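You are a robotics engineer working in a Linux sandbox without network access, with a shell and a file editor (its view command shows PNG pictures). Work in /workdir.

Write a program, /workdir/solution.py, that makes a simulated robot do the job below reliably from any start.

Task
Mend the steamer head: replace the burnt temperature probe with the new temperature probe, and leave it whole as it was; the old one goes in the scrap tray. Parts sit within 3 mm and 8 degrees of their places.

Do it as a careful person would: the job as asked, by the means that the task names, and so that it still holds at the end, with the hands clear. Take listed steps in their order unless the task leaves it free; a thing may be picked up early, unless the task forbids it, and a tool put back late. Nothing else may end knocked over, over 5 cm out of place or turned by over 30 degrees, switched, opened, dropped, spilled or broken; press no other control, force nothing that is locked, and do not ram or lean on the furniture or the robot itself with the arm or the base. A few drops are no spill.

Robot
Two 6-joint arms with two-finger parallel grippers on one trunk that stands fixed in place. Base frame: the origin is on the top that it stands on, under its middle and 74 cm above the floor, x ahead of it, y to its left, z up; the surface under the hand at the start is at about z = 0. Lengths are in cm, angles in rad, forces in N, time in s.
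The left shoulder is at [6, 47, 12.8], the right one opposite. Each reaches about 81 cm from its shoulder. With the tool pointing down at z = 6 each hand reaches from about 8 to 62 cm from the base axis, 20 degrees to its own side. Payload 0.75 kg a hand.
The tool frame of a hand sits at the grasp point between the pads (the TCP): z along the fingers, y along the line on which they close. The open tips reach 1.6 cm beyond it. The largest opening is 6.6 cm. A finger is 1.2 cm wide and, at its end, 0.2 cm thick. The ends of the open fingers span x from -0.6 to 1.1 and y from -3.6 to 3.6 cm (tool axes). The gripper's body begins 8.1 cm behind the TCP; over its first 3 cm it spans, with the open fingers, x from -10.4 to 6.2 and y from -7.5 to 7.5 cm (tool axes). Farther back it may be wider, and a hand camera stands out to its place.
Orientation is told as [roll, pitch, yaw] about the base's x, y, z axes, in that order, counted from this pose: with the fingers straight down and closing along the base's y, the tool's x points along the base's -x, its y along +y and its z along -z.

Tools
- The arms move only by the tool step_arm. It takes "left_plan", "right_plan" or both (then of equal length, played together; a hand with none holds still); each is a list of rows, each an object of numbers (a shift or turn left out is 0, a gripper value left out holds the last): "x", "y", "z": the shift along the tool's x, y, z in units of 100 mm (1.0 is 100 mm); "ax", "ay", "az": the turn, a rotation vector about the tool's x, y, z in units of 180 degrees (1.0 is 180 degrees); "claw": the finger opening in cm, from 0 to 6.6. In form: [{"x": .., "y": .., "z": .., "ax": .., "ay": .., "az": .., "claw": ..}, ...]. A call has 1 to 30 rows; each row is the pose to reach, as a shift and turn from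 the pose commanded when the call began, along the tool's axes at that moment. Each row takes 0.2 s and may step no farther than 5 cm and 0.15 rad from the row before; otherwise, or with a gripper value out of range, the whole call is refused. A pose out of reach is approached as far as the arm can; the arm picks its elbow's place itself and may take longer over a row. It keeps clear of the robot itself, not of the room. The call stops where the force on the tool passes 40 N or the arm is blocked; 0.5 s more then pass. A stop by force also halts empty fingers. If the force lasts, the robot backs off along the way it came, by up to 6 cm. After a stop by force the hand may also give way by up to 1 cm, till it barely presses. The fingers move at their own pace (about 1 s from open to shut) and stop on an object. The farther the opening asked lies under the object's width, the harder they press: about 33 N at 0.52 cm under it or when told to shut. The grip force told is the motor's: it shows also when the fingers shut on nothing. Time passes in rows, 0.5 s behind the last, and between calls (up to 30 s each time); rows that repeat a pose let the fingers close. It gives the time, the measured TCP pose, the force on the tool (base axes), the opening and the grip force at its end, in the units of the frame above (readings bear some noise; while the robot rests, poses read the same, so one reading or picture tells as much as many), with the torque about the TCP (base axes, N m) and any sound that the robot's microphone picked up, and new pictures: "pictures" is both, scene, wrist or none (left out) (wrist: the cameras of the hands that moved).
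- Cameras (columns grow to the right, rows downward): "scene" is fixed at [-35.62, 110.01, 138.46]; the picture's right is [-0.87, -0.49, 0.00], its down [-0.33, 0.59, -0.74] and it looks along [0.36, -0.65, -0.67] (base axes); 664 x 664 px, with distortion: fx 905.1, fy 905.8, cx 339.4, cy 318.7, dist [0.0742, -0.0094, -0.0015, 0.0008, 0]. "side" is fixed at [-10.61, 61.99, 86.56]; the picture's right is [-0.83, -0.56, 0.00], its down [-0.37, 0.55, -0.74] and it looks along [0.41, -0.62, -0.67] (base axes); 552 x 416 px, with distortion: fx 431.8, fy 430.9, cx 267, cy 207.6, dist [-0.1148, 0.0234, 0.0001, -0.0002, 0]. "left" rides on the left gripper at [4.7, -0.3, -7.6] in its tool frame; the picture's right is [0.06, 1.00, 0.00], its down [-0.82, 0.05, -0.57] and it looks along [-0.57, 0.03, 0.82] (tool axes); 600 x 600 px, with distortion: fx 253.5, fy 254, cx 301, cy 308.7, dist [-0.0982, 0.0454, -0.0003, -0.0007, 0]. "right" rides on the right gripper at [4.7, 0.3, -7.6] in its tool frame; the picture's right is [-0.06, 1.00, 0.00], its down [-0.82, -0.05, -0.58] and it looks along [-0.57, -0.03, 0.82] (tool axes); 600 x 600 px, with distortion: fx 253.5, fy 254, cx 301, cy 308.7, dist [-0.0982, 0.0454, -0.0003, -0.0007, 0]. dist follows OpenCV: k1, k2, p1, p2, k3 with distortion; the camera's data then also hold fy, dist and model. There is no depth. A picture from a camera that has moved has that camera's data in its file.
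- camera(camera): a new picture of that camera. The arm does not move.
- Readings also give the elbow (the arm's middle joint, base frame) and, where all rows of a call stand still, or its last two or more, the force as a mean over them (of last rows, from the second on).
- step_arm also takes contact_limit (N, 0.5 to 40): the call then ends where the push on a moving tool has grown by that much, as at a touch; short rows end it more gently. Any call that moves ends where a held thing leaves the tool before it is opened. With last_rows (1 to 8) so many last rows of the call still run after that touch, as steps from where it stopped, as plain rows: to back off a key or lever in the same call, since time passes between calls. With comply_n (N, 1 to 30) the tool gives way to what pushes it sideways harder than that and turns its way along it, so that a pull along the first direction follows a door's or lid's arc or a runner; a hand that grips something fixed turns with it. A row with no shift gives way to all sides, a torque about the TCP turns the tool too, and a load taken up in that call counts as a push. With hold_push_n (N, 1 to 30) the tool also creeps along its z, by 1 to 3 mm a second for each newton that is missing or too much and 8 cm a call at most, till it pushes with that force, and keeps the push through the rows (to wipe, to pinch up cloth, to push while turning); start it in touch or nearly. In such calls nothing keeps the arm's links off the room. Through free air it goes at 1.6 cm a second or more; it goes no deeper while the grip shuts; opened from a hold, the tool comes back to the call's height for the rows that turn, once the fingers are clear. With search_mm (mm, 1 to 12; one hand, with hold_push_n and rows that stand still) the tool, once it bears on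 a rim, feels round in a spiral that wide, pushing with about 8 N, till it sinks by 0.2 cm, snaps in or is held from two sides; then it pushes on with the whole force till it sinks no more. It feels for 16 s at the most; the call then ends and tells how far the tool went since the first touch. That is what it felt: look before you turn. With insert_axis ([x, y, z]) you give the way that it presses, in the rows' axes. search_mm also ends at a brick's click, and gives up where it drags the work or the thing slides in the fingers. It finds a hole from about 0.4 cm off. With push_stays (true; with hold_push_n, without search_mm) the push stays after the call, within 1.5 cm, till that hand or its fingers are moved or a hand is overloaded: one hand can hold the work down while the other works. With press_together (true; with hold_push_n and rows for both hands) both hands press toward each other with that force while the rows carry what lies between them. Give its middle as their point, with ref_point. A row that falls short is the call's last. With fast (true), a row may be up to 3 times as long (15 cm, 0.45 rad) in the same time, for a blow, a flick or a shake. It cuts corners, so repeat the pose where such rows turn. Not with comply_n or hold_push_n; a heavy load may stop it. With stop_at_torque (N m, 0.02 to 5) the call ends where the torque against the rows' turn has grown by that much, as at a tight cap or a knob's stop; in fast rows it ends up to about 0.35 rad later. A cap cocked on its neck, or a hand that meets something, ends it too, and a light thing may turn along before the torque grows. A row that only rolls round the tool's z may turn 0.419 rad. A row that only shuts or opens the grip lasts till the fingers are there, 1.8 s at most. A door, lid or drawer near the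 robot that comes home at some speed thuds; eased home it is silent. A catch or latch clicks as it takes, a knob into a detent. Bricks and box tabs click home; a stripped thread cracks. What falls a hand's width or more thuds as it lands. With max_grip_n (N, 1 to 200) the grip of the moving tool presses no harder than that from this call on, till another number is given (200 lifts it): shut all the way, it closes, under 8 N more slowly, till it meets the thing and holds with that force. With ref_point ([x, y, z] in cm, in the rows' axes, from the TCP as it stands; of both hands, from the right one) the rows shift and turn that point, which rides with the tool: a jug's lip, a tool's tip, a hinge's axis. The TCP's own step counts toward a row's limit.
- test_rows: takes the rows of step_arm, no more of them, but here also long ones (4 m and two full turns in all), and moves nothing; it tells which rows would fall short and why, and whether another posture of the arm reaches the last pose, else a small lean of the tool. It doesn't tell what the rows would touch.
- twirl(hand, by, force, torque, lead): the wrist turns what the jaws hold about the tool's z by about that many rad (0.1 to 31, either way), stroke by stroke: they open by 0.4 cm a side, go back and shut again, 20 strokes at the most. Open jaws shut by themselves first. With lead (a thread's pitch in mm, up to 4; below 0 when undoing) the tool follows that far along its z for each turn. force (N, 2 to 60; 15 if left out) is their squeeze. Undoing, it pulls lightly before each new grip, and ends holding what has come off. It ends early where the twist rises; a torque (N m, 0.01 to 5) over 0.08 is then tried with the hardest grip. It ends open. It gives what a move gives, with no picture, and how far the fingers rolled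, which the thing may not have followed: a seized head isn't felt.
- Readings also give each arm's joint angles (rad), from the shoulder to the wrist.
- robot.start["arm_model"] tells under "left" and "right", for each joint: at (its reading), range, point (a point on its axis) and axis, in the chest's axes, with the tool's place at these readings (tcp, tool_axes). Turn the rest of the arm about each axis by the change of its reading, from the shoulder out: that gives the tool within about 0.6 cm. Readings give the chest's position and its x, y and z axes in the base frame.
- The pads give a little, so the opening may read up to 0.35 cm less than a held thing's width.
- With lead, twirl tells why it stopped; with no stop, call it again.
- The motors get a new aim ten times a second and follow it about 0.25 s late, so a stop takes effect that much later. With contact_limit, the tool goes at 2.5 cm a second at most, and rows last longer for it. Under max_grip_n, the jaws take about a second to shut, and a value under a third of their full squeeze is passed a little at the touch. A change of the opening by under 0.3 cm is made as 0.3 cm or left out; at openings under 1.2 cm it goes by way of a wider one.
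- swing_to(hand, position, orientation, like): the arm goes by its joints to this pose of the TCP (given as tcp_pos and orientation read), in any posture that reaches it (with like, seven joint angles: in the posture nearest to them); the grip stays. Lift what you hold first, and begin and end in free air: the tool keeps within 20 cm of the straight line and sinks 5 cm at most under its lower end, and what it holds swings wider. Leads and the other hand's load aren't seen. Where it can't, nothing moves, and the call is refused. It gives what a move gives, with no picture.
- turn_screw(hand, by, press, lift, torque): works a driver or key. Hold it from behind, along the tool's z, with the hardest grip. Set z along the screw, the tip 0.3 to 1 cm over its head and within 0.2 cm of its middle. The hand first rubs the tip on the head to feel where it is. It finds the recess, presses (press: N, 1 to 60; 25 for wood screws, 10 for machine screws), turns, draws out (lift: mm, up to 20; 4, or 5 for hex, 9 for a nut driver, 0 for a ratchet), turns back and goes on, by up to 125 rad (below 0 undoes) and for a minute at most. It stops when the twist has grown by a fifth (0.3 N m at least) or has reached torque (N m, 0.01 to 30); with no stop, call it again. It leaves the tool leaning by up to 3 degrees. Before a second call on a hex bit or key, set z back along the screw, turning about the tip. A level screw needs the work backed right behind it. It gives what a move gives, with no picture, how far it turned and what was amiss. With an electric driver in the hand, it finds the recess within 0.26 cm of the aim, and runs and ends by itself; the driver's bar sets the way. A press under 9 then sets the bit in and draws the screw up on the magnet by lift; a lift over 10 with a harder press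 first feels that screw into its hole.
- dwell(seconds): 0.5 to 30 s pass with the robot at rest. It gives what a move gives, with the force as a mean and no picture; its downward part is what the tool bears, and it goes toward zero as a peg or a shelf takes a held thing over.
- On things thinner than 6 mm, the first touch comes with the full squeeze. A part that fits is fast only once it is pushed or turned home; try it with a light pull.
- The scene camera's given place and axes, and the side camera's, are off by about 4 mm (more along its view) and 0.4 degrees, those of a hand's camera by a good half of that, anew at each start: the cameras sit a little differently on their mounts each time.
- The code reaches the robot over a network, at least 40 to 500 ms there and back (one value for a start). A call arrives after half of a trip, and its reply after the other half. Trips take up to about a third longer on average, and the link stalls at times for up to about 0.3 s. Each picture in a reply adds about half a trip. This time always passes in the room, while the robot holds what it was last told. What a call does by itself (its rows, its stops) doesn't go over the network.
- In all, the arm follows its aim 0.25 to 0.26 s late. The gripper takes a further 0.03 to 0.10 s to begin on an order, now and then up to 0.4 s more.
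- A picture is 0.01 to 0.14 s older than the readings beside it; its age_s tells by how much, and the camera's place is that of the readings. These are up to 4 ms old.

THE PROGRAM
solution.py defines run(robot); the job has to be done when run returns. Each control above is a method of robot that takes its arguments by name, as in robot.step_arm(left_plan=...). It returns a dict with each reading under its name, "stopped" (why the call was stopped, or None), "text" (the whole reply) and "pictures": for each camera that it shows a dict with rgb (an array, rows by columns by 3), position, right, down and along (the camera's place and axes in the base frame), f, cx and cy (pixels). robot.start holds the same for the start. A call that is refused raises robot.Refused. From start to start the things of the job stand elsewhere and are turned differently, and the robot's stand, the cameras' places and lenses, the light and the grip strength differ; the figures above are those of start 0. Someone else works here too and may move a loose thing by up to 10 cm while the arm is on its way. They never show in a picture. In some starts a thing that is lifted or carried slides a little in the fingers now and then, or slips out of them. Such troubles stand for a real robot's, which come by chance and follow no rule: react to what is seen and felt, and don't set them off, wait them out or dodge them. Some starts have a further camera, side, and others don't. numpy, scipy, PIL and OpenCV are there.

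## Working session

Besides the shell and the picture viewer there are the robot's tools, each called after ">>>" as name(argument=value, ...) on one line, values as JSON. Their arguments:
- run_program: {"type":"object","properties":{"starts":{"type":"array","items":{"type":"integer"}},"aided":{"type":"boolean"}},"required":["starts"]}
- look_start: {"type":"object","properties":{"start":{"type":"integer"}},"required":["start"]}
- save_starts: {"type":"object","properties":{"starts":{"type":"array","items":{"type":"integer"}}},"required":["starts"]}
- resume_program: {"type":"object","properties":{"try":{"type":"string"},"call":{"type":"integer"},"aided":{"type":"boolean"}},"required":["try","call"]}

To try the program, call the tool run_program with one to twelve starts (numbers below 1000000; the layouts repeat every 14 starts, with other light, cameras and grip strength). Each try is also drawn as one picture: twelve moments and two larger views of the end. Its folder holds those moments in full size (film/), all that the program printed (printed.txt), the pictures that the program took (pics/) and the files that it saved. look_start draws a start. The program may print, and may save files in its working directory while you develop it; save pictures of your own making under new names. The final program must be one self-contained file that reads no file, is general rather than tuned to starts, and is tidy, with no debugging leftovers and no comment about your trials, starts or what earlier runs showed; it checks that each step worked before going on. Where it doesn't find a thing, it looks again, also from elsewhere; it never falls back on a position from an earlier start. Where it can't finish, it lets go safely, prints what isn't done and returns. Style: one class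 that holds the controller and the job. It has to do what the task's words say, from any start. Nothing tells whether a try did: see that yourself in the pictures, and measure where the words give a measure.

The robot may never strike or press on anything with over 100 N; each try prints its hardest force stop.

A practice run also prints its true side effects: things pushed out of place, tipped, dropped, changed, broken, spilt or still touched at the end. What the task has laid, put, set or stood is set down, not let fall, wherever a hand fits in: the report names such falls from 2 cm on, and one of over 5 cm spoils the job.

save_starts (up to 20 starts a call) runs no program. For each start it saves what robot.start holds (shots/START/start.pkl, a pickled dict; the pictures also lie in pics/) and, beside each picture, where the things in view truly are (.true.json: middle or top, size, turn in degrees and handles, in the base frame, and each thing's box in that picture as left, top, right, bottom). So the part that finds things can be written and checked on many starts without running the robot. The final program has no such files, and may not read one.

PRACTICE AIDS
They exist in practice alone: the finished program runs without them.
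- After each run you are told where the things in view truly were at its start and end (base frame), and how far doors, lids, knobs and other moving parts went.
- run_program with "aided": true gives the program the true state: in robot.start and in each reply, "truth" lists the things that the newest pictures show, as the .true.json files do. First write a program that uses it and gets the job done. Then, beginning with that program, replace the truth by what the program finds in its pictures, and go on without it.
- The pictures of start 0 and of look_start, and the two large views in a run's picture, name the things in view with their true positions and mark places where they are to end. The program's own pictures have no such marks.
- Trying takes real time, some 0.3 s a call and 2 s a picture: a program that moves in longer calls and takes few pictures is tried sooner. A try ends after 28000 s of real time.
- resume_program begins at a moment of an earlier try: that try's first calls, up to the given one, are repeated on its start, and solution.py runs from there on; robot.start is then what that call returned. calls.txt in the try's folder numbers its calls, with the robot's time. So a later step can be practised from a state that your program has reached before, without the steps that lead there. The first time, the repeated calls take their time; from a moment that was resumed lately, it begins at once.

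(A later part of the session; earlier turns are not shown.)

```bash
cd /workdir && cat src/c_pics.py src/d_arm.py
```

```text
# ---------------------------------------------------------------- pictures

def project(view, points, pose=np.eye(4)):
    """Pixels of points given in the frame pose."""
    local = carry(inv(view.camera) @ pose, points)
    x, y = np.moveaxis(local[..., :2] / np.maximum(local[..., 2:], 1e-3), -1, 0)
    k1, k2, p1, p2, k3 = view.distortion
    r = x * x + y * y
    gain = 1 + r * (k1 + r * (k2 + r * k3))
    bent = np.stack([x * gain + 2 * p1 * x * y + p2 * (r + 2 * x * x),
                     y * gain + 2 * p2 * x * y + p1 * (r + 2 * y * y)], -1)
    return bent * view.lens.diagonal()[:2] + view.lens[:2, 2]


def on_level(view, pixels, z):
    """The points at the height z that the pixels show."""
    flat = cv2.undistortPoints(np.reshape(pixels, (-1, 1, 2)).astype(float), view.lens,
                               view.distortion)[:, 0]
    rays = np.c_[flat, np.ones(len(flat))] @ view.camera[:3, :3].T
    eye = view.camera[:3, 3]
    return eye + rays * ((z - eye[2]) / np.minimum(rays[:, 2], -1e-3))[:, None]


def sample(image, pixels):
    pixels = np.clip(pixels, -9999, 9999).astype(np.float32)
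    return cv2.remap(image, pixels[..., 0], pixels[..., 1], cv2.INTER_LINEAR)


def find_edges(view, edge, pose, reach):
    """Search across each visible mark for its edge: gives the marks' points, their normals
    in the picture, the pixels found, and whether an edge was there at all."""
    pixels = project(view, edge[:, 0], pose)
    seen = sample(view.free, pixels[None])[0] > 250
    edge, pixels = edge[seen], pixels[seen]
    if not len(edge):
        return edge[:, 0], pixels, pixels, seen[seen]
    along = unit(project(view, edge[:, 0] + .01 * edge[:, 1], pose) - pixels)
    normals = along[:, ::-1] * [1, -1]
    outward = project(view, edge[:, 0] + .01 * edge[:, 2], pose) - pixels
    normals *= np.sign((outward * normals).sum(1))[:, None]
    steps = np.arange(-reach - 1.5, reach + 1.6, .5)
    line = pixels[:, None] + steps[:, None] * normals[:, None]
    colours = np.mean([sample(view.image, line + side * along[:, None]) for side in (-1.5, 0, 1.5)], 0)
    change, steps = colours[:, :-4] - colours[:, 4:], steps[2:-2]
    fall = np.where(edge[:, 3].any(1)[:, None], (change * edge[:, None, 3]).sum(2),
                    norm(change, axis=2) / 1.7)
    peaks = (fall[:, 1:-1] >= fall[:, :-2]) & (fall[:, 1:-1] > fall[:, 2:]) & (fall[:, 1:-1] > 3)
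    peak = np.argmax(peaks * fall[:, 1:-1] * np.exp(-(steps[1:-1] / reach) ** 2), 1)
    index = np.arange(len(edge))
    a, b, c = (fall[index, peak + k] for k in range(3))
    offsets = steps[peak + 1] + .25 * np.clip((a - c) / np.minimum(a - 2 * b + c, -1e-6), -1, 1)
    return edge[:, 0], normals, pixels + offsets[:, None] * normals, peaks[index, peak]


def fit(views, shape, guess, doubt, reach, pivot=None, tries=1):
    """Refine the pose of a shape in the views. doubt is how far the guess may be off along
    and about the axes of pivot (the guess itself if none), reach how many pixels to search.
    Also gives how many of the visible marks then lie on an edge, and their share."""
    pivot = guess if pivot is None else pivot
    local, doubt = inv(pivot) @ guess, np.repeat(doubt, 6 // len(doubt))

    def posed(change):
        return pivot @ frame(change[:3], change[3:]) @ local

    def misses(change, found):
        pose = posed(change)
        return np.concatenate([((project(view, points, pose) - pixels) * normals).sum(1)
                               for view, (points, normals, pixels, _) in zip(views, found)])

    def refine(change):
        for width in np.geomspace(reach, 2.5, 5):
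            pose = posed(change)
            found = [find_edges(view, (shape or view.shape)((inv(pose) @ view.camera)[:3, 3]),
                                pose, width) for view in views]
            real, miss = np.concatenate([item[3] for item in found]), misses(change, found)
            slope = np.column_stack([misses(change + step, found) - miss
                                     for step in np.eye(6) * 1e-4]) * 1e4
            for _ in range(3):
                weighted = slope.T * real / (1 + (miss / (width / 5)) ** 2)
                change = change - np.linalg.solve(weighted @ slope + np.diag(doubt ** -2),
                                                  weighted @ miss + change / doubt ** 2)
                miss = misses(change, found)
        hits = np.sum(real * np.exp(-miss ** 2))
        return SimpleNamespace(change=change, pose=posed(change), hits=hits,
                               share=hits / max(len(real), 1))

    starts = np.random.default_rng(0).normal(size=(tries, 6)) * doubt * .7
    starts[0] = 0
    found = best(map(refine, starts))
    if tries > 1 and found.share > .3:
        hops = np.diag(doubt)[:3]
        found = best([found, *map(refine, found.change + np.r_[hops, -hops])])
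    return found


def best(fits, share=0, hits=0):
    """The best of the fits that are that good, or None."""
    return max((found for found in fits if found.share >= share and found.hits >= hits),
               key=lambda found: found.hits * found.share, default=None)


def make_view(picture, opening):
    """A picture with its lens, and a mask of what the fingers leave free."""
    rgb = np.asarray(picture['rgb'])
    rows, columns = np.indices(rgb.shape[:2])
    down, across = rows - picture['cy'], columns - picture['cx']
    free = np.hypot(down, across) < 350
    free[:8] = free[-8:] = free[:, :8] = free[:, -8:] = False
    slot = 12 * opening - 3 + np.maximum(down + 24, 0) * (.03 + .06 * opening)
    free &= (abs(across - 5 - .06 * down) < slot) | (down < -68 + .2 * (abs(across) - 12 * opening))
    return SimpleNamespace(
        image=cv2.GaussianBlur(rgb.astype(np.float32), (0, 0), .7),
        free=free.astype(np.uint8) * 255, opening=opening,
        lens=np.array([[picture['f'], 0, picture['cx']], [0, picture['fy'], picture['cy']], Z]),
        distortion=np.array(picture['dist'], float),
        camera=axes_frame(picture['position'], picture['right'], np.array(picture['along'])))


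def patches(view, mask, z):
    """The patches of a mask as rectangles at the height z: the pose of each on the table,
    with y along its longer side, its length and its width."""
    mask = (mask & (view.free > 0)).astype(np.uint8)
    for contour in cv2.findContours(mask, cv2.RETR_EXTERNAL, cv2.CHAIN_APPROX_NONE)[0]:
        if len(contour) > 5:
            points = on_level(view, contour, z)[:, :2].astype(np.float32)
            (x, y), sides, angle = cv2.minAreaRect(points)
            yaw = np.radians(angle - 90 * (sides[0] > sides[1]))
            if x < 52 and norm((x, y) - view.camera[:2, 3]) < 32:
                yield frame((x, y, 0), yaw * Z), max(sides), min(sides)


def reddish(view, low, high):
    """Where green is between these shares of red; pink is left out."""
    red, green, blue = np.moveaxis(view.image, 2, 0)
    return ((green > low * red) & (green < high * red) & (red - green > 18)
            & (blue < green + .1 * red))


def cover_guesses(view, heights=(-COVER_FOOT_Z, -1.5, 1.5)):
    """Poses of the cover at each orange patch that is as large as its handle."""
    for height in heights:
        for pose, length, width in patches(view, reddish(view, .3, .66), height + HANDLE_Z - .4):
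            if 4 < length < 8.5 and 1 < width < 3.5:
                yield raised(pose, height)
                yield raised(pose, height) @ frame(turn=np.pi * Z)


def tray_guesses(view):
    """Poses of the tray at each solid patch of deep red that may be it or a part of it."""
    mask = reddish(view, 0, .42)
    for pose, length, width in patches(view, mask, TRAY_Z / 2):
        middle = sample(mask.astype(np.float32), project(view, TRAY_INSIDE, pose)[None]).mean()
        if 6 < length < 17 and 3.5 < width < 13 and middle > .5:
            yield pose
            yield pose @ frame(turn=np.pi / 2 * Z)


def scrap_area(view, tray):
    """How many square cm of the tray's opening show something darker than it, and not red."""
    red, green, _ = sample(view.image, project(view, TRAY_OPENING, tray)[None])[0].T
    free = sample(view.free, project(view, TRAY_OPENING, tray)[None])[0] > 0
    return .01 * np.sum(free & (green > .66 * red) & (red < .85 * np.median(red)))


def redness(colours):
    return (colours[..., 0] - colours[..., 1:].max(-1)) / (colours[..., 0] + 15)


def colours_along(view, pose, heights):
    """The colours of a probe at these heights, on the side that faces the camera."""
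    facing = .59 * unit(carry(inv(pose), view.camera[:3, 3]) * [1, 1, 0])
    return sample(view.image, project(view, np.outer(heights, Z) + facing, pose)[None])[0]


def looks_new(view, pose):
    """Whether a probe at that pose has a pale body and a red ring."""
    colours = colours_along(view, pose, [RING_Z, 2.35, 2.7, 3.05])
    red = redness(colours)
    return red[1:].max() < min(red[0] - .13, .25) and colours[1:, 1].min() > colours[0, 1]


def looks_burnt(view, pose):
    """Whether a probe at that pose has a band that is dark, and darker than its body."""
    band, *body = colours_along(view, pose, [np.mean(SCORCH), 3.2, 3.6, 4]).mean(1)
    return band < min(.87 * np.mean(body), .35 * np.percentile(view.image[view.free > 0].mean(1), 75))


def new_probe_guesses(view, ground):
    """Poses of the probe, standing or lying, at each red streak as large as its ring."""
    mask = cv2.morphologyEx(redness(view.image), cv2.MORPH_TOPHAT, np.ones((11, 11))) > .13
    for level, height in product((0, FLOOR_Z, TOP_Z - COVER_FOOT_Z), (RING_Z, 1)):
        for pose, length, width in patches(view, mask, level + height):
            if not .6 < length < 2 or width > 1.1 or abs(ground(pose[None, :3, 3]) - level) > .8:
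                continue
            if height == RING_Z:
                away = unit((pose[:3, 3] - view.camera[:3, 3]) * [1, 1, 0])
                yield frame(pose[:3, 3] + .4 * away + level * Z)
            else:
                for side in (1, -1):
                    yield pose @ frame((level + .7) * Z, side * np.pi / 2 * Y) @ frame(-RING_Z * Z)


def likeness(view, light, spines, radii, tint):
    """How plainly a dark, turned part shows along each of many parallel spines: even, of its
    own tint, and darker than all round it. light is the logarithm of the picture."""
    axis, ray = unit(spines[0, 1] - spines[0, 0]), unit(spines[:, 3:4] - view.camera[:3, 3])
    side = unit(np.cross(axis, ray))
    ends = np.cross(ray, side) * [[-1], [1]]
    flanks = side.repeat(len(radii), 1)
    outward = np.concatenate([flanks, -flanks, ends], 1)
    border = np.concatenate([spines + radii * side, spines - radii * side, spines[:, [0, -1]]
                             + ends * abs(ray @ axis)[..., None] * radii[[0, -1]]], 1)
    inside, outside = (sample(light, project(view, border + by * outward)).mean(2) for by in (-.25, .25))
    body = sample(light, project(view, spines[:, 2:5] + .7 * radii[2:5] * np.cross(axis, side)))
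    stain = np.median(np.maximum(abs(np.diff(body) + tint) - .1, 0).sum(2), 1)
    score = np.clip(outside - inside, -.2, .4).mean(1) - .3 * inside.std(1) - stain
    return np.nan_to_num(np.maximum(score, -.1))


def dark_guesses(views, part, place, ground):
    """Try a dark, turned part in all poses on the ground around a place, and give those that
    the views bear out best."""
    heights = np.linspace(.05, .95, 6) * part.profile[-1, 1]
    radii = np.interp(heights, part.profile[1:-1, 1], part.profile[1:-1, 0])[:, None]
    steps = np.arange(-11, 11, .15)
    grid = np.stack(np.broadcast_arrays(steps, steps[:, None], 0), -1) + place * [1, 1, 0]
    relief = ground(grid.reshape(-1, 3)).reshape(grid.shape[:2]).astype(np.float32)
    middles = grid[20:-20:2, 20:-20:2]
    lights = [np.log(np.where(view.free[..., None], view.image + 10, np.nan)) for view in views]
    found = []
    for axis in FALLEN_AXES:
        spines = middles.reshape(-1, 1, 3) + np.outer(heights - heights.mean(), axis)
        rises = sample(relief, (spines - grid[0, 0])[..., :2] / .15) - spines[..., 2] + radii.T * norm(axis[:2])
        spines[..., 2] += rises.max(1)[:, None]
        scores = [likeness(view, light, spines, radii, part.tint).reshape(middles.shape[:2])
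                  for view, light in zip(views, lights)]
        scores = sum(score + cv2.dilate(score, None) for score in scores).ravel()
        if part.profile is PROBE and axis[2] < 1:  # unless it stands, it is borne at both ends
            scores -= abs(rises[:, :3].max(1) - rises[:, 3:].max(1)) > .5
        found += [(scores[i], spines[i].mean(0), axis) for i in np.argsort(-scores)[:10]]
    found.sort(key=lambda item: -item[0])
    for _ in range(14):
        _, middle, axis = found[0]
        yield axes_frame(middle - heights.mean() * axis, np.cross(Z + .3 * Y, axis), axis)
        found = [item for item in found if norm(item[1] - middle) > .8 or item[2] @ axis < .85]


@dataclass(eq=False)
class Part:
    name: str
    edges: object               # gives its edge marks as seen from a point
    middle: np.ndarray
    share: float                # the least part of its edges that must show
    slack: float                # how far one view may correct its place
    width: float = 0            # the opening of the fingers on it
    grip: float = 0             # the height of their tips on it
    aloft: float = 0            # the height at which it is carried
    profile: np.ndarray = None
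    guesses: object = None      # gives poses at which it may show in a view, by its colour
    looks: object = None        # tells whether it has the right colours at a pose in a view
    tint: tuple = None          # for dark parts: the logarithms of red / green and green / blue
    home: np.ndarray = None     # where it sits in the head
    pose: np.ndarray = None     # where it last was
    rest: np.ndarray = None     # where it can be set down after a mishap
    seated: bool = False
    tried: tuple = ()           # the poses at which it has been looked for
# ---------------------------------------------------------------- the robot and its job

class Mishap(Exception):
    """Something went amiss; the step is begun again, with a new look."""


class ProbeSwap:
    JOINTS = [0, 1, 3, 4, 5, 6]
    STIFFNESS = np.array([30, 30, 35, 10, 10, 5]) * 1e3  # N cm per rad

    def __init__(self, robot):
        self.robot = robot
        self.model = robot.start['arm_model']['right']
        self.chest = frame(robot.start['chest position'])
        self.chest[:3, :3] = np.transpose(robot.start['chest axes'])
        self.heard = ''
        self.take_reading(robot.start)
        self.aim = self.joints                  # the joint angles last commanded
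        self.bias = np.zeros(6)                 # true minus read joint angles
        self.sag = np.radians([-.1, -.3, -.1, .3, -.1, -.1])    # aim minus reading at rest ...
        self.play = np.radians([.18, .5, .4, .22, .35, .17])    # ... give or take the friction
        self.way = np.zeros(6)                  # the way each joint last turned
        self.mount = inv(self.tcp) @ make_view(robot.start['pictures']['right'], 0).camera
        self.shoulder = carry(self.chest, self.model['point'][1])
        self.album = []                         # the latest views
        self.head, self.head_edges = None, closed_head_edges
        self.cover = Part('head cover', cover_edges, 8 * Z, share=.55, slack=.4, width=1.52,
                          grip=7.65, aloft=3.4, guesses=cover_guesses)
        self.cap = Part('contact cap', cap_edges, 2 * Z, share=.42, slack=.12, width=2.02,
                        grip=2.3, aloft=7.1, profile=CAP, tint=(.12, .13))
        self.old = Part('burnt probe', burnt_probe_edges, 2.4 * Z, share=.42, slack=.12, width=1.06,
                        grip=2.7, aloft=6.2, profile=PROBE, looks=looks_burnt, tint=(.3, .24))
        self.new = Part('new probe', new_probe_edges, 2.4 * Z, share=.5, slack=.12, width=1.06,
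                        grip=2.9, aloft=6.6, profile=PROBE, looks=looks_new,
                        guesses=lambda view: new_probe_guesses(view, self.ground))
        self.tray = Part('scrap tray', tray_edges, Z, share=.5, slack=.4, guesses=tray_guesses)
        self.held = self.hold = None            # the part in the hand, and its pose there

    # ---- the arm

    def kinematics(self, joints):
        """The TCP pose at these joint angles, the Jacobian, and where the elbow is."""
        model, pose, points, axes = self.model, self.chest, [], []
        for index, angle in zip(self.JOINTS, joints):
            point, axis = np.array(model['point'][index]), unit(np.array(model['axis'][index]))
            points.append(carry(pose, point))
            axes.append(pose[:3, :3] @ axis)
            pose = pose @ frame(point, axis * (angle - model['at'][index])) @ frame(-point)
        tool_axes = np.array(model['tool_axes'])
        pose = pose @ axes_frame(model['tcp'], tool_axes[0], tool_axes[2])
        return pose, np.c_[np.cross(axes, pose[:3, 3] - points), axes].T, points[2]

    def joints_for(self, goal, joints):
        for _ in range(12):
            pose, jacobian, _ = self.kinematics(joints)
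            step = np.linalg.solve(jacobian, gap(goal, pose))
            joints = joints + step / max(1, norm(step) / .5)
            if norm(step) < 1e-4:
                break
        return joints

    @property
    def tcp(self):
        return self.kinematics(self.joints + self.bias)[0]

    def take_reading(self, reply):
        roll, pitch, yaw = reply['right_orientation']
        pose = (frame(reply['right_tcp_pos'], yaw * Z) @ frame(turn=pitch * Y)
                @ frame(turn=roll * X) @ frame(turn=np.pi * Y))
        self.joints = self.joints_for(pose, np.array(reply['right_joint angles'])[self.JOINTS])
        self.opening = reply['right_opening']
        self.heard += str(reply.get('heard') or '')
        self.reply = reply

    def send(self, aims, claw=None, **options):
        """Play rows of joint aims; false if the call was stopped."""
        for first in range(0, len(aims), 30):
            aim, origin, rows = self.aim, inv(self.kinematics(self.aim)[0]), []
            for self.aim in aims[first:first + 30]:
                change = gap(origin @ self.kinematics(self.aim)[0], np.eye(4))
                values = np.r_[change[:3] / 10, change[3:] / np.pi].tolist()
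                rows.append(dict(zip(('x', 'y', 'z', 'ax', 'ay', 'az'), values)))
                if claw is not None:
                    rows[-1]['claw'] = claw
            try:
                self.take_reading(self.robot.step_arm(right_plan=rows, **options))
            except self.robot.Refused as refusal:
                self.aim = aim
                raise Mishap(f'a move was refused ({refusal})') from None
            if self.reply['stopped']:
                self.aim = self.joints
            if self.held and self.opening < self.held.width - .4 or 'left' in str(self.reply['stopped']):
                raise Mishap('a part slipped out of the fingers')
            if self.reply['stopped']:
                return False
        return True

    def move(self, goal, step=3., claw=None, free=True):
        """Go straight to a true pose, taking up the play of each joint as it turns back."""
        start, joints = self.tcp, self.joints + self.bias
        change = gap(goal, start)
        count = int(max(norm(change[:3]) / step, norm(change[3:]) / .1)) + 1
        aims, reached, run = [self.aim], joints, np.zeros(6)
        for part in np.r_[np.arange(1, count) / count, 1 - .3 / count, 1]:
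            joints = self.joints_for(nudged(start, part * change), joints)
            turning = abs(joints - reached) > .0006
            way = np.where(turning, np.sign(joints - reached), self.way)
            run = run * (way == self.way) + turning * abs(joints - reached)
            self.way, reached = way, np.where(turning, joints, reached)
            aims.append(np.where(turning, joints - self.bias + self.sag + self.play * way, aims[-1]))
        done = self.send(aims[1:] + aims[-1:], claw)
        if free:
            if not done:
                raise Mishap('the hand met something on its way')
            short = (run > 0) * np.clip(reached - self.bias - self.joints, -.008, .008)
            self.sag = self.sag + .5 * short
            self.play = np.clip(self.play + .12 * short * self.way, .001, .015)
        return done

    def settle(self, goal, step=3., tolerance=.15, point=TIPS):
        """Move, then correct till the point (in the tool frame) is where goal has it."""
        for _ in range(5):
            self.move(goal, step)
            if (norm(carry(goal, point) - carry(self.tcp, point)) < tolerance
                    and norm(gap(goal, self.tcp)[3:]) < .02):
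                break

    def travel(self, goal, height=11.5, claw=None):
        """Go across with the finger tips at least that high, unless goal is close by."""
        start = self.tcp
        if norm(carry(goal, TIPS)[:2] - carry(start, TIPS)[:2]) > 2.5:
            for pose in (start, goal):
                lacking = height - carry(pose, TIPS)[2]
                if lacking > .3:
                    self.move(raised(pose, lacking))
        self.move(goal, claw=claw)

    def reaches(self, goal):
        """Whether the arm takes this pose with its elbow and its wrist well bent, and with
        the elbow clear of the wall beside the table."""
        bearing = self.bearing(goal[:3, 3])
        roll = (bearing - heading(goal) + np.pi) % (2 * np.pi) - np.pi
        joints = self.joints_for(goal, np.array([bearing, .3, 1.6, 0, 1, roll]))
        low, high = np.transpose(self.model['range'])[:, self.JOINTS]
        pose, _, elbow = self.kinematics(joints)
        return (norm(gap(goal, pose)) < .01 and joints[2] > .8 and joints[4] > .3
                and np.all(elbow[:2] > self.shoulder[:2] - (15, 5.5))
                and np.all((joints > low + .15) & (joints < high - .15)))

    def bearing(self, point):
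        return np.arctan2(*(point - self.shoulder)[1::-1])

    def lower(self, goal, past):
        """Feel straight down towards goal and at most that far past it, till something bears
        the hand. Gives how far over goal that was."""
        height = self.tcp[2, 3] - goal[2, 3]
        while height > -past:
            height -= .6 if height > 1.2 else .3
            if not self.move(raised(goal, height), free=False):
                break
            if self.tcp[2, 3] - goal[2, 3] > height + .4:
                break
        return self.tcp[2, 3] - goal[2, 3]

    def press(self, goal, limit):
        """Push straight down over goal, ever harder, till something snaps or the force that
        is read nears the limit; then ease off. True if it snapped."""
        force = 7
        while 'snap' not in self.heard and force < 1.6 * limit:
            force += 5
            joints = self.joints_for(raised(goal, self.tcp[2, 3] - goal[2, 3]), self.joints + self.bias)
            torques = -force * self.kinematics(joints)[1][2]
            aim = joints - self.bias + self.sag + torques / self.STIFFNESS
            if not self.send([aim] * 3) or norm(self.reply['right_wrist_force']) > limit:
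                break
        self.relax()
        return 'snap' in self.heard

    def relax(self):
        aim = self.joints + self.sag
        self.send([(self.aim + aim) / 2, aim])

    def fingers(self, opening, force=200):
        return self.send([self.aim] * 3, opening, max_grip_n=force)

    # ---- the camera

    def snapshot(self):
        self.send([self.aim], pictures='wrist')
        view = make_view(self.reply['pictures']['right'], self.opening)
        view.tcp = self.tcp
        view.camera = view.tcp @ self.mount
        return view

    def look(self):
        """A new view. Where it shows the head, that corrects the joint readings."""
        view = self.snapshot()
        if self.head_edges and norm(carry(view.tcp, TIPS)[:2] - self.head[:2, 3]) < 11:
            found = fit([view], self.head_edges, self.head, (.25, .015), 9, view.camera, 12)
            found = fit([view], self.head_edges, found.pose, (.25, .015), 3, view.camera)
            if found.share > .55 and found.hits > 70:
                self.correct(view, found.pose)
        self.album = self.album[-11:] + [view]
        return view

    def correct(self, view, head_seen):
        view.tcp = self.head @ inv(head_seen) @ view.tcp
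        view.camera = view.tcp @ self.mount
        self.bias = self.joints_for(view.tcp, self.joints + self.bias) - self.joints

    def calibrate_camera(self):
        """Find where the camera truly sits on the hand, from the outline of the fingers."""
        views = []
        for opening in (1.5, 4, 6.6):
            self.fingers(opening)
            view = self.snapshot()
            view.free[:], view.camera = 255, self.mount
            view.shape = lambda eye, opening=self.opening: finger_edges(opening)
            views.append(view)
        found = fit(views, None, np.eye(4), (.2, .2, .5, .004, .004, .004), 14, self.mount, 8)
        if found.share < .5:
            raise Mishap('the fingers do not show clearly')
        self.mount = inv(found.pose) @ self.mount
```

```bash
cd /workdir && cat src/e_job.py src/f_steps.py
```

```text
    # ---- finding things

    def sweep(self):
        """Go through the poses from which the table is searched."""
        for y, z, lean in ((-10, 13, -.45), (2, 13, -.45), (-38, 19, 0), (-24, 19, -.2),
                           (-18, 13, -.45), (-46, 19, 0), (-4, 19, 0), (11, 13, -.6)):
            for x in (35, 22 if y > -30 else 28):
                pose = hand_pose((x, y, z), lean=lean)
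                if self.reaches(pose):
                    self.travel(pose, 13, None if self.held else 6.6)
                    yield

    def head_in(self, view):
        """The pose at which the closed head shows in a view, or None."""
        fits = [fit([view], closed_head_edges, guess, (.4, .035), 12, view.camera, 10)
                for guess in cover_guesses(view, [0])]
        found = best(fits, .6, 120)
        return found and fit([view], closed_head_edges, found.pose, (.4, .035), 3, view.camera).pose

    def survey(self):
        """Find the head, and with it the errors of the joint readings."""
        self.travel(hand_pose((30, -25, 20), 0))
        self.calibrate_camera()
        for _ in chain([None], self.sweep()):
            head = self.head_in(self.snapshot())
            if head is not None:
                break
        else:
            raise Mishap('the steamer head was not found')
        head, sightings = frame((*head[:2, 3], 0), heading(head) * Z), []
        for tips, yaw in (((-2, -6, 18), 0), ((-2, 8, 18), 0), ((-9, 3, 19), np.pi / 2)):
            self.travel(head @ hand_pose(tips, yaw))
            view = self.snapshot()
            seen = self.head_in(view)
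            if seen is not None:
                sightings.append((view, seen, self.joints))
        if not sightings or sightings[-1][0] is not view:
            raise Mishap('the steamer head does not show clearly')

        def strain(change):
            """Small where one small set of joint errors explains all the sightings."""
            pose = head @ frame((*change[:2], 0), change[2] * Z)
            biases = np.array([self.joints_for(pose @ inv(seen) @ view.tcp, joints) - joints
                               for view, seen, joints in sightings]) * [4, 3, 2, 1, 1, 1]
            return np.r_[biases.mean(0), 10 * (biases - biases.mean(0)).ravel()]

        change = least_squares(strain, np.zeros(3)).x
        self.head = self.cover.pose = self.cover.home = head @ frame((*change[:2], 0), change[2] * Z)
        self.cap.pose = self.cap.home = raised(self.head, CAP_SEAT_Z)
        self.old.pose = self.old.home = self.new.home = raised(self.head, PROBE_SEAT_Z)
        for view, seen, _ in sightings:
            self.correct(view, seen)
            self.album.append(view)
        return True

    def doubt(self, part, pose):
        """How far a rough pose of the part may be off, along and about its own axes."""
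        if part is self.tray:
            return 1.2, 1.2, .1, .01, .01, .25
        if part is self.cover:
            return .6, .6, .8, .15, .15, .12
        if part is self.cap:
            return .5, .5, .3, .15, .15, .2
        if tilt(pose) < .1:
            return .4, .4, .15, .02, .02, .001
        return .4, .4, .4, .08, .08, .001

    def spot(self, part, views, guesses, share):
        """The best fit of a part near one of the guesses, or None."""
        fits = [fit(views, part.edges, guess, self.doubt(part, guess), 9, tries=8) for guess in guesses]
        if part.looks:
            fits = [found for found in fits if any(part.looks(view, found.pose) for view in views)]
        return best(fits, share, 80 if part is self.cover else 20)

    def inspect(self, part, hint):
        """Two views of a place, from different sides."""
        middle = carry(hint, part.middle)
        bearing, views = self.bearing(middle), []
        height = max(middle[2] + 5.5, 9) + 5 * (part is self.tray)
        for yaw in (bearing - .7, min(bearing + .7, np.pi / 2)):
            for lean, back in ((-.25, 0), (0, 0), (0, -4), (0, -8), (-.45, 2), (-.6, 6), (-.7, 12)):
                tips = np.r_[middle[:2], height] - back * frame(turn=bearing * Z)[:3, 0]
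                tips[0] = min(tips[0], 39)
                if self.reaches(hand_pose(tips, yaw, lean)):
                    self.travel(hand_pose(tips, yaw, lean), claw=None if self.held else 6.6)
                    views.append(self.look())
                    break
        return views

    def confirm(self, part, views, hint):
        """The pose of the part near the hint if every view bears it out, else None."""
        rough = views and self.spot(part, views, [hint], part.share / 2)
        if rough:
            fits = [self.refit(part, view, rough.pose) for view in views]
            shares = [found.share / part.share for found in fits]
            if np.mean(shares) > 1 and min(shares) > .75:
                return fits[-1].pose

    def refit(self, part, view, pose):
        return fit([view], part.edges, pose, (part.slack, part.slack / 15), 6, tries=4)

    def search(self, part):
        """Go over the table; gives views, each time with poses at which the part may show."""
        if part.guesses:
            for view in chain(self.album[::-1], (self.look() for _ in self.sweep())):
                yield [view], part.guesses(view)
            return
        last = part.pose[:3, 3] * [1, 1, 0]
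        places = np.array([last, *product((21, 32, 43), range(-45, 10, 12), [0])])
        for place in sorted(places, key=lambda place: norm(place - last)):
            views = self.inspect(part, frame(place))
            if views:
                yield views, dark_guesses(views, part, place, self.ground)

    def hints(self, part):
        """Poses at which the part may be: where it last was, its seat if that is close by,
        where it shows plainly, and last where it seems to show."""
        faint = []
        if part.pose is not None:
            yield part.pose
            if part.home is not None and norm(gap(part.home, part.pose)[:2]) < 3:
                yield part.home
        for views, guesses in self.search(part):
            found = self.spot(part, views, guesses, part.share * .8)
            if found and found.share > part.share + .08 and found.hits > 35:
                yield found.pose
            elif found:
                faint.append(found)
        for found in sorted(faint, key=lambda found: -found.hits * found.share)[:5]:
            yield found.pose

    def locate(self, part):
        """Find a part and see it from two sides; gives its pose."""
        for hint in self.hints(part):
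            if all(norm(gap(hint, old)) > 1 for old in part.tried):
                part.tried += (hint,)
                pose = self.confirm(part, self.inspect(part, hint), hint)
                if pose is not None:
                    part.pose, part.tried = pose, ()
                    return pose
        part.tried = ()
        raise Mishap(f'the {part.name} was not found')

    # ---- handling

    def ground(self, points):
        """The height of what lies under the points: the table, the head, its cover or the tray."""
        things = (head_height, self.head), (cover_height, self.cover.pose), (tray_height, self.tray.pose)
        return np.max([height(carry(inv(pose), points)) for height, pose in things if pose is not None], 0)

    def clash(self, part, tcp, opening):
        """How many points of the fingers would lie in other things at a pose; those of the
        gripper's body count many times."""
        local = hand_points(opening)
        points = carry(tcp, local)
        inside = (points[:, 2] < self.ground(points) - .2) & (part is not self.cover)
        for other in (self.cap, self.old, self.new):
            if other is not part and other.pose is not None:
                inside |= within(other.profile + (.2, 0), carry(inv(other.pose), points))
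        return inside @ np.where(local[:, 2] < -5, 50, 1)

    def can_hold(self, part, tcp, room):
        return not self.clash(part, tcp, part.width + room) and self.reaches(tcp)

    def grips(self, part, leans, spins, goals):
        """The ways to grip a part and to hold it so at one of the goals, each with its effort.
        The hand's leans from the part's axis come in order of preference; spins are about it."""
        for (rank, lean), spin, shift in product(enumerate(leans), spins, (0, -.7, .7)):
            pose, turn, sideways = part.pose, frame(turn=spin * Z), abs(np.sin(lean))
            grip = hand_pose((part.grip + shift * sideways) * Z, lean=lean) @ frame(.42 * sideways * Z)
            if part.profile is PROBE:
                axis = pose[:3, 2]
                pose = axes_frame(pose[:3, 3], np.cross(axis, Z) + .1 * X * axis[2], axis) @ turn
            else:
                grip = turn @ grip
            if slant(pose @ grip) < 1 and -.55 < heading(pose @ grip) < 2.65:
                for goal, room in product(goals, (2, 1, .6)):
                    if slant(goal @ grip) < 1:
                        yield SimpleNamespace(
                            pose=pose, grip=grip, goal=goal, opening=part.width + room,
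                            effort=effort(pose @ grip) + effort(goal @ grip) + .2 * rank + abs(shift) + 2 / room)

    def plan(self, part, leans, spins, goals):
        """The easiest of the grips that have room, else of those that only graze; or None."""
        sunk = max(.6 - carry(part.pose, part.middle)[2], 0)  # far out, the arm stands higher than it reckons
        grips = sorted(self.grips(part, leans, spins, goals), key=lambda plan: plan.effort)
        for grazes, plan in product((0, 4, 10), grips):
            tcp = raised(plan.pose @ plan.grip, sunk)
            way = [tcp @ frame(-back * Z) for back in (0, 2, 4.5)]
            if (all(self.clash(part, pose, plan.opening) <= grazes for pose in way)
                    and all(map(self.reaches, [*way, raised(tcp, 6)]))
                    and self.can_hold(part, plan.goal @ plan.grip, 1)):
                return plan

    def take(self, part, plan):
        """Grip a part as planned, looking at it once more on the way."""
        if not plan:
            raise Mishap(f'the hand cannot get at the {part.name}')
        part.pose, grip = plan.pose, plan.grip
        self.travel(part.pose @ grip @ frame(-4.5 * Z), claw=plan.opening)
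        self.settle(part.pose @ grip @ frame(-2.6 * Z), tolerance=.2)
        found = self.refit(part, self.look(), part.pose)
        if found.share > part.share:
            part.pose = found.pose
        elif beyond(RIM_OUT, carry(inv(self.head) @ part.pose, [part.middle])) > 0:
            raise Mishap(f'the {part.name} is not where it was')
        self.settle(part.pose @ grip, 1, .12)
        self.fingers(0)
        if abs(self.opening - part.width) > .3:
            raise Mishap(f'the {part.name} was not gripped')
        hold = inv(self.tcp) @ part.pose
        hold = axes_frame(hold[:3, 3], hold[:3, 0], hold[:3, 2] * [1, 0, 1])
        hold[1, 3] = 0  # the pads centre and square what they close on
        self.held, self.hold, part.seated = part, hold, False

    def check_hold(self):
        """Look how the part now sits in the fingers; gives how far it has shifted there."""
        part, view = self.held, self.look()
        pads, before = view.tcp @ frame(TIPS - Z), view.tcp @ self.hold
        guesses = [raised(pads @ frame(turn=turn * Y) @ inv(pads) @ before, -slide)
                   for turn in (0, -.2, .2, -.4, .4) for slide in (0, .6)]
        play = .1 if part.profile is PROBE else .2
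        fits = [fit([view], part.edges, guess, (play, .06, .25, .02, .3 * play, .03), 7, pads, 3)
                for guess in guesses]
        for found in fits:
            found.hits /= 1 + 2 * norm(gap(found.pose, before)[3:])  # small turns are likelier
        found = best(fits, part.share)
        if not found:
            raise Mishap(f'the {part.name} does not sit well in the fingers')
        pose = frame(NEAR_ERROR * gap(view.camera, pads)[:3]) @ found.pose
        self.hold = inv(view.tcp) @ pose
        return norm(gap(pose, before)[:3])

    def holding_at(self, pose):
        """The TCP pose that brings the held part to pose."""
        return pose @ inv(self.hold)

    def lift(self):
        """Draw the held part straight up, off its seat if it has one, to its carrying height."""
        start = self.tcp
        for rise in np.arange(.7, 2.6, .3):
            self.move(raised(start, rise), free=False)
            if self.tcp[2, 3] > start[2, 3] + .45:
                break
        else:
            raise Mishap(f'the {self.held.name} does not come off')
        self.move(raised(start, max(self.held.aloft - (start @ self.hold)[2, 3], .7)), 1.5)

    def bring(self, goal):
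        """Right the lifted part, and carry it to over goal."""
        aloft, pose = self.held.aloft, self.tcp @ self.hold
        if self.held.profile is PROBE and norm(gap(goal, pose)[3:]) > 1.2:
            self.move(hand_pose((*carry(self.tcp, TIPS)[:2], aloft + 2.8)), 2)
        elif pose[:3, 2] @ goal[:3, 2] < .99:
            self.move(self.holding_at(axes_frame(pose[:3, 3], pose[:3, 0], goal[:3, 2])), 2)
        self.move(self.holding_at(raised(goal, aloft - goal[2, 3])), 2)

    def fetch(self, part, plan):
        self.take(part, plan)
        if part is self.cover:
            self.head_edges = None
        self.lift()
        self.bring(plan.goal)

    def release(self):
        part, self.held = self.held, None
        self.relax()
        part.pose = self.tcp @ self.hold
        self.fingers(part.width + 1.4)
        self.move(self.tcp @ frame(-3.5 * Z), 1)

    def set_down(self, pose):
        self.settle(self.holding_at(raised(pose, 1.3)), 1.5, .25)
        self.lower(self.holding_at(pose), 1)
        self.release()

    def offer(self, pose, depth):
        """Line the held part up over its seat and feel it that deep in; true if it got there."""
        self.settle(self.holding_at(raised(pose, depth + 1)), 1.5, .25)
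        if self.check_hold() > .6:
            return False
        if not self.can_hold(self.held, self.holding_at(pose), .5):
            raise Mishap(f'the {self.held.name} needs a new grip')
        self.settle(self.holding_at(raised(pose, depth + .35)), 1, .1, self.hold[:3, 3])
        if depth > 1 and self.lower(self.holding_at(raised(pose, depth - .8)), 0) > .3:
            return False
        if self.held is self.cap and self.check_hold() > .4:
            return False
        if self.lower(self.holding_at(pose), .6) < .4 or self.held is self.new:
            return True
        self.check_hold()
        return (self.tcp @ self.hold)[2, 3] - pose[2, 3] < .7

    def seat(self, pose, depth, snaps):
        """Put the held part into its seat, press it till it snaps if it does so, and let go."""
        part = self.held
        for shift in (0, 0, .15, -.15, 0):
            self.heard, aim = '', pose @ frame(shift * Y)
            if self.offer(aim, depth) and (not snaps or self.press(self.holding_at(aim), 34)):
                part.seated = True
                self.release()
                part.pose = pose
                return
            self.lift()
        raise Mishap(f'the {part.name} does not go home')

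    def back_off(self):
        """Set down what is held, at its resting place if the way there is free, and raise the hand."""
        part = self.held
        if part and self.opening < part.width - .4:
            self.held, part.pose, self.album = None, self.tcp @ self.hold, []
            if part is not self.cover:
                part.pose = frame((*part.pose[:2, 3], self.ground(part.pose[None, :3, 3])[0]))
        elif part and part.rest is not None:
            rest, part.rest = part.rest, None
            self.lift()
            self.bring(rest)
            self.set_down(rest)
        elif part:
            self.lower(self.tcp, 9)
            self.release()
        self.relax()
        self.fingers(min(max(self.opening, 2.6), 6.6))
        self.move(raised(self.tcp, max(13 - carry(self.tcp, TIPS)[2], 1)), 1.5, free=False)

    def at_home(self, part, shift):
        """Whether a part is within that shift of its seat, and square to it."""
        pose = inv(part.home) @ part.pose
        angle = tilt(pose) if part.profile is PROBE else norm(gap(pose, np.eye(4))[3:])
        return norm(carry(pose, part.middle) - part.middle) < shift and angle < .13

    # ---- the steps: each looks, and gives True if it sees its work done; else it acts

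    def remove_cover(self):
        cover = self.cover
        if cover.pose is not cover.home:
            pose = inv(self.head) @ self.locate(cover)
            if tilt(pose) < .1 and beyond(RIM_OUT, carry(pose, COVER_TOP[:, 0])).min() > 0:
                self.head_edges = open_head_edges
                return True
        cover.rest = self.head @ COVER_PARK
        self.fetch(cover, self.plan(cover, COVER_LEANS, COVER_SPINS, [cover.rest]))
        self.set_down(cover.rest)

    def remove_cap(self):
        cap = self.cap
        axis = carry(inv(self.head) @ self.locate(cap), np.outer(range(5), Z))
        if norm(axis[:, :2], axis=1).min() > 1.8:
            return True
        self.park_cap()

    def park_cap(self):
        """Stand the cap in the shell between the bore and its terminal. If it has fallen over,
        it can only be raised part of the way in one grip."""
        cap = self.cap
        cap.rest = self.head @ CAP_PARK
        leans, angles = ([1.3, 1.1, 1.6, .9], [.8]) if tilt(cap.pose) > 1.3 else (CAP_LEANS, [0, .2, .4])
        goals = [cap.rest @ frame(1.48 * np.sin(angle) * Z, angle * X) for angle in angles]
        plan = self.plan(cap, leans, CAP_SPINS, goals)
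        self.fetch(cap, plan)
        self.set_down(plan.goal)
        cap.pose = cap.rest @ frame((0, -.5, .55), .38 * X)  # its wires push it over

    def scrap_old_probe(self):
        old, tray = self.old, self.tray
        self.locate(tray)
        if old.pose is not old.home and all(scrap_area(view, self.refit(tray, view, tray.pose).pose) > .3
                                            for view in self.album[-2:]):
            return True
        x, y, z = carry(inv(tray.pose) @ self.locate(old), old.middle)
        if abs(x) < 4.7 and abs(y) < 3.5 and z < 3.3:
            return True
        goals = [frame(tray.pose[:3, 3] + TRAY_FLOOR_Z * Z) @ pose
                 for pose in [np.eye(4), *lying(Y), *lying(-Y)]]
        plan = self.plan(old, [0, *FISHING_LEANS, .3, -.3, .6, -.6], PROBE_SPINS, goals)
        self.fetch(old, plan)
        place = tray.pose[:3, 3]
        if self.refit(tray, self.look(), tray.pose).share < tray.share:
            plan.goal = frame(self.locate(tray)[:3, 3] - place) @ plan.goal
            self.bring(plan.goal)
        self.set_down(plan.goal)

    def fit_new_probe(self):
        new = self.new
        self.locate(new)
        if self.at_home(new, .4):
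            return True
        plan = (self.plan(new, [-.3, -.45, -.15, 0, -.6, -.75], PROBE_SPINS, [new.home])
                or self.plan(new, [.67], PROBE_SPINS, [new.home @ frame(turn=-2.2 * Z)]))
        if plan:
            new.rest = plan.pose
            self.fetch(new, plan)
            self.seat(plan.goal, BORE_Z - PROBE_SEAT_Z, False)
        else:
            # It has fallen: lay it on the parked cover, where the hand can come at it aslant.
            bench = frame(carry(self.locate(self.cover), (0, 6.3, TOP_Z)))
            plan = self.plan(new, FISHING_LEANS, PROBE_SPINS, [bench @ pose for pose in lying(-X)])
            new.rest = None
            self.fetch(new, plan)
            self.set_down(plan.goal)

    def refit_cap(self):
        cap = self.cap
        self.locate(cap)
        if cap.seated and self.at_home(cap, .35):
            return True
        if tilt(cap.pose) > .65:
            return self.park_cap()
        cap.rest = self.head @ CAP_PARK
        self.fetch(cap, self.plan(cap, CAP_LEANS, CAP_SPINS, [cap.home]))
        self.seat(cap.home, 3.55, True)

    def refit_cover(self):
        cover = self.cover
        self.locate(cover)
        if cover.seated and self.at_home(cover, .6):
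            return True
        cover.rest = self.head @ COVER_PARK
        self.fetch(cover, self.plan(cover, COVER_LEANS, COVER_SPINS, [cover.home]))
        self.seat(cover.home, .5, True)

    def run(self):
        steps = [(self.survey, 'find the steamer head'),
                 (self.remove_cover, 'take off the cover'),
                 (self.remove_cap, 'pull off the contact cap'),
                 (self.scrap_old_probe, 'put the burnt probe in the scrap tray'),
                 (self.fit_new_probe, 'put in the new probe'),
                 (self.refit_cap, 'press on the contact cap'),
                 (self.refit_cover, 'press on the cover')]
        while steps and self.carry_out(*steps[0]):
            steps.pop(0)
        self.get_clear()
        print('Not done: ' + '; '.join(text for _, text in steps) if steps else 'The head is mended.')

    def carry_out(self, step, text):
        """Repeat a step till it sees its work done, or till one mishap keeps coming back."""
        mishaps = []
        for _ in range(14):
            try:
                if step():
                    return True
            except Mishap as mishap:
                print(f'On the way to {text}: {mishap}.')
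                self.get_clear()
                mishaps.append(str(mishap))
                if mishaps.count(str(mishap)) > 3:
                    break
        return False

    def get_clear(self):
        for _ in range(3):
            with suppress(Mishap):
                return self.back_off()


def run(robot):
    ProbeSwap(robot).run()
```

```bash
cd /workdir && cat dev/tail.py; echo ------; cat dev/y2.py; echo ------; cat dev/x9.py; echo -----; cat sum.sh tr.sh dl.sh
```

```text
# ======== dev only
import pickle, time
np.set_printoptions(precision=2, suppress=True, linewidth=220)
def plog(*a):
    with open('log.txt', 'a') as f: print(*a, file=f)
def n(): return '%3d' % (Dev.ncall - 1)
class Dev(ProbeSwap):
    views = []; truth = {}; ncall = 0; forces = []; verbose = False; drops = {}; count = {}
    def take_reading(s, reply):
        super().take_reading(reply); Dev.ncall += 1; s.forces.append([round(f) for f in reply['right_wrist_force']])
        for t in reply.get('truth') or []: s.truth[t['name']] = dict(t, at=Dev.ncall - 1)
        if reply.get('heard') or reply.get('stopped'): plog(n(), '!! t', reply['time'], reply.get('heard'), str(reply.get('stopped'))[:90], 'at', carry(s.kinematics(s.joints)[0], TIPS))
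    def move(s, goal, *a, **k):
        r = super().move(goal, *a, **k)
        if s.verbose:
            e = gap(s.tcp @ frame(TIPS), goal @ frame(TIPS))
            plog(n(), 'mv', carry(goal, TIPS), 'err', e[:3], np.degrees(e[3:]).round(1), 'F', s.reply['right_wrist_force'], 'op', s.opening)
        return r
    def snapshot(s):
        v = super().snapshot(); v.n = Dev.ncall - 1; v.truth = s.reply.get('truth'); v.head = s.head; v.held = s.held and s.held.name; v.hold = s.hold; s.views.append(v); return v
    def correct(s, view, *a):
        t = s.tcp; super().correct(view, *a); e = gap(s.tcp @ frame(TIPS), t @ frame(TIPS))
        if norm(e[:3]) > .2: plog(n(), 'fix jump', e[:3], np.degrees(e[3:]).round(1), 'bias', np.degrees(s.bias).round(1))
    def cmp(s, part, T):
        if T is None: return 'None'
        c = {'head cover': (0, .3, 6.7), 'contact cap': (0, .2, 2), 'scrap tray': (0, 0, 1.1)}.get(part.name, (0, 0, 2.35)); T = frame((31.6, -21, 0)) @ inv(s.head) @ T
        out = '%s tilt %.0f yaw %.0f' % (carry(T, c), np.degrees(tilt(T)), np.degrees(heading(T)) - 90)
        for k, t in s.truth.items():
            if k.replace('temperature ', '') == part.name: out += ' | true@%d %s %s %s' % (t['at'], t['centre'], t['tilt'], t['yaw'])
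        return out
    def confirm(s, part, views, hint):
        r = super().confirm(part, views, hint)
        sh = [round(fit([v], part.edges, hint if r is None else r, (.12, .01), 5, tries=4).share, 2) for v in views]
        plog(n(), 'confirm', part.name, 'ok' if r is not None else 'NO', list(map(float, sh)), s.cmp(part, hint if r is None else r)); return r
    def check_hold(s):
        h = s.hold; r = super().check_hold(); e = gap(s.hold, h)
        plog(n(), 'hold %.2f' % r, 'change', e[:3], np.degrees(e[3:]).round(1), s.cmp(s.held, s.tcp @ s.hold)); return r
    def lower(s, *a, **k):
        r = super().lower(*a, **k); plog(n(), 'lowered to %.2f' % r); return r
    def press(s, *a, **k):
        s.forces = []; r = super().press(*a, **k); plog(n(), 'pressed', r, gap(s.tcp, a[0])[:3], s.forces[-3:-1]); return r
    def take(s, part, plan):
        super().take(part, plan); plog(n(), 'taken', part.name, s.opening, 'slant %.2f yaw %.2f' % (np.pi - tilt(s.tcp), heading(s.tcp)), s.cmp(part, part.pose))
    def carry_out(s, step, text):
        plog(n(), '====', text, 't', s.reply['time']); s.step = step.__name__
        def wrapped():
            try: return step()
            except Mishap as m: plog(n(), 'MISHAP', m); raise
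        return super().carry_out(wrapped, text)
    def save(s):
        out = [{k: x for k, x in vars(v).items() if k not in ('image', 'free', 'shape')} for v in s.views]
        pickle.dump(dict(views=out, head=s.head, mount=s.mount), open('views.pkl', 'wb'))
------
def run(robot):
    s = Dev(robot)
    try: s.run()
    except Exception:
        import traceback; plog(traceback.format_exc()); print('CRASH')
    finally: plog(n(), 'end t', s.reply['time'], 'head', s.head[:3, 3], '%.1f' % np.degrees(heading(s.head)), 'cpu %.0f' % time.process_time()); s.save()
------
class Drop(Dev):
    todo = []
    def bring(s, goal):
        if s.step not in s.todo: return super().bring(goal)
        s.todo.remove(s.step); part = s.held; u = s.rng.uniform(0, .9)
        pose = s.tcp @ s.hold
        if part is s.cap: s.move(s.holding_at(axes_frame(pose[:3, 3], pose[:3, 0], goal[:3, 2])), 2)
        a = s.tcp; g = gap(s.holding_at(raised(goal, part.aloft - goal[2, 3])), a)
        s.move(nudged(a, u * g)); s.held = None; plog(n(), 'DROP', part.name, s.cmp(part, s.tcp @ s.hold)[:30])
        s.move(nudged(a, u * g + 2 * g / norm(g[:3]) * (part is not s.cap)), 1, claw=part.width + .9); s.held = part
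        s.fingers(0); plog(n(), 'still held?')
def run(robot):
    s = Drop(robot); s.rng = np.random.default_rng(int(abs(robot.start['right_joint angles'][1] * 1e3 + robot.start['pictures']['right']['f'] * 1e3)))
    s.todo = [k for k in ('remove_cap', 'scrap_old_probe', 'fit_new_probe', 'refit_cap') if s.rng.random() < .65] or ['fit_new_probe']; plog('todo', s.todo)
    try: s.run()
    except Exception:
        import traceback; plog(traceback.format_exc()[-400:]); print('CRASH')
    finally: plog(n(), 'end t', s.reply['time']); s.save()
-----
#!/bin/bash
# sum.sh 013 : one line per try + troubles
for d in /workdir/runs/$1*; do echo "== $(basename $d) $(tail -1 $d/printed.txt | cut -c1-80) $(tail -1 $d/log.txt | cut -c1-20)"; grep -E "MISHAP|NO |stopped|thud|Error|left the|knock|crack" $d/log.txt | sed "s/temperature //; s/the commanded.*measured//" | cut -c1-${2:-150} | head -${3:-8}; done
#!/bin/bash
/workdir/pr.sh $1 ${2:-150} | grep -v "fix jump"
#!/bin/bash
# dl.sh 020_start38 [lines]: the log from the first drop on
/workdir/tr.sh $1 ${3:-170} | grep -A200 -m1 DROP | grep -v "lowered\|hold \|pressed\|====\|scrap tray ok\|cover ok" | head -${2:-40} | sed 's/temperature //; s/confirm //; s/contact //; s/  */ /g; s/true@[0-9]*//'
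```

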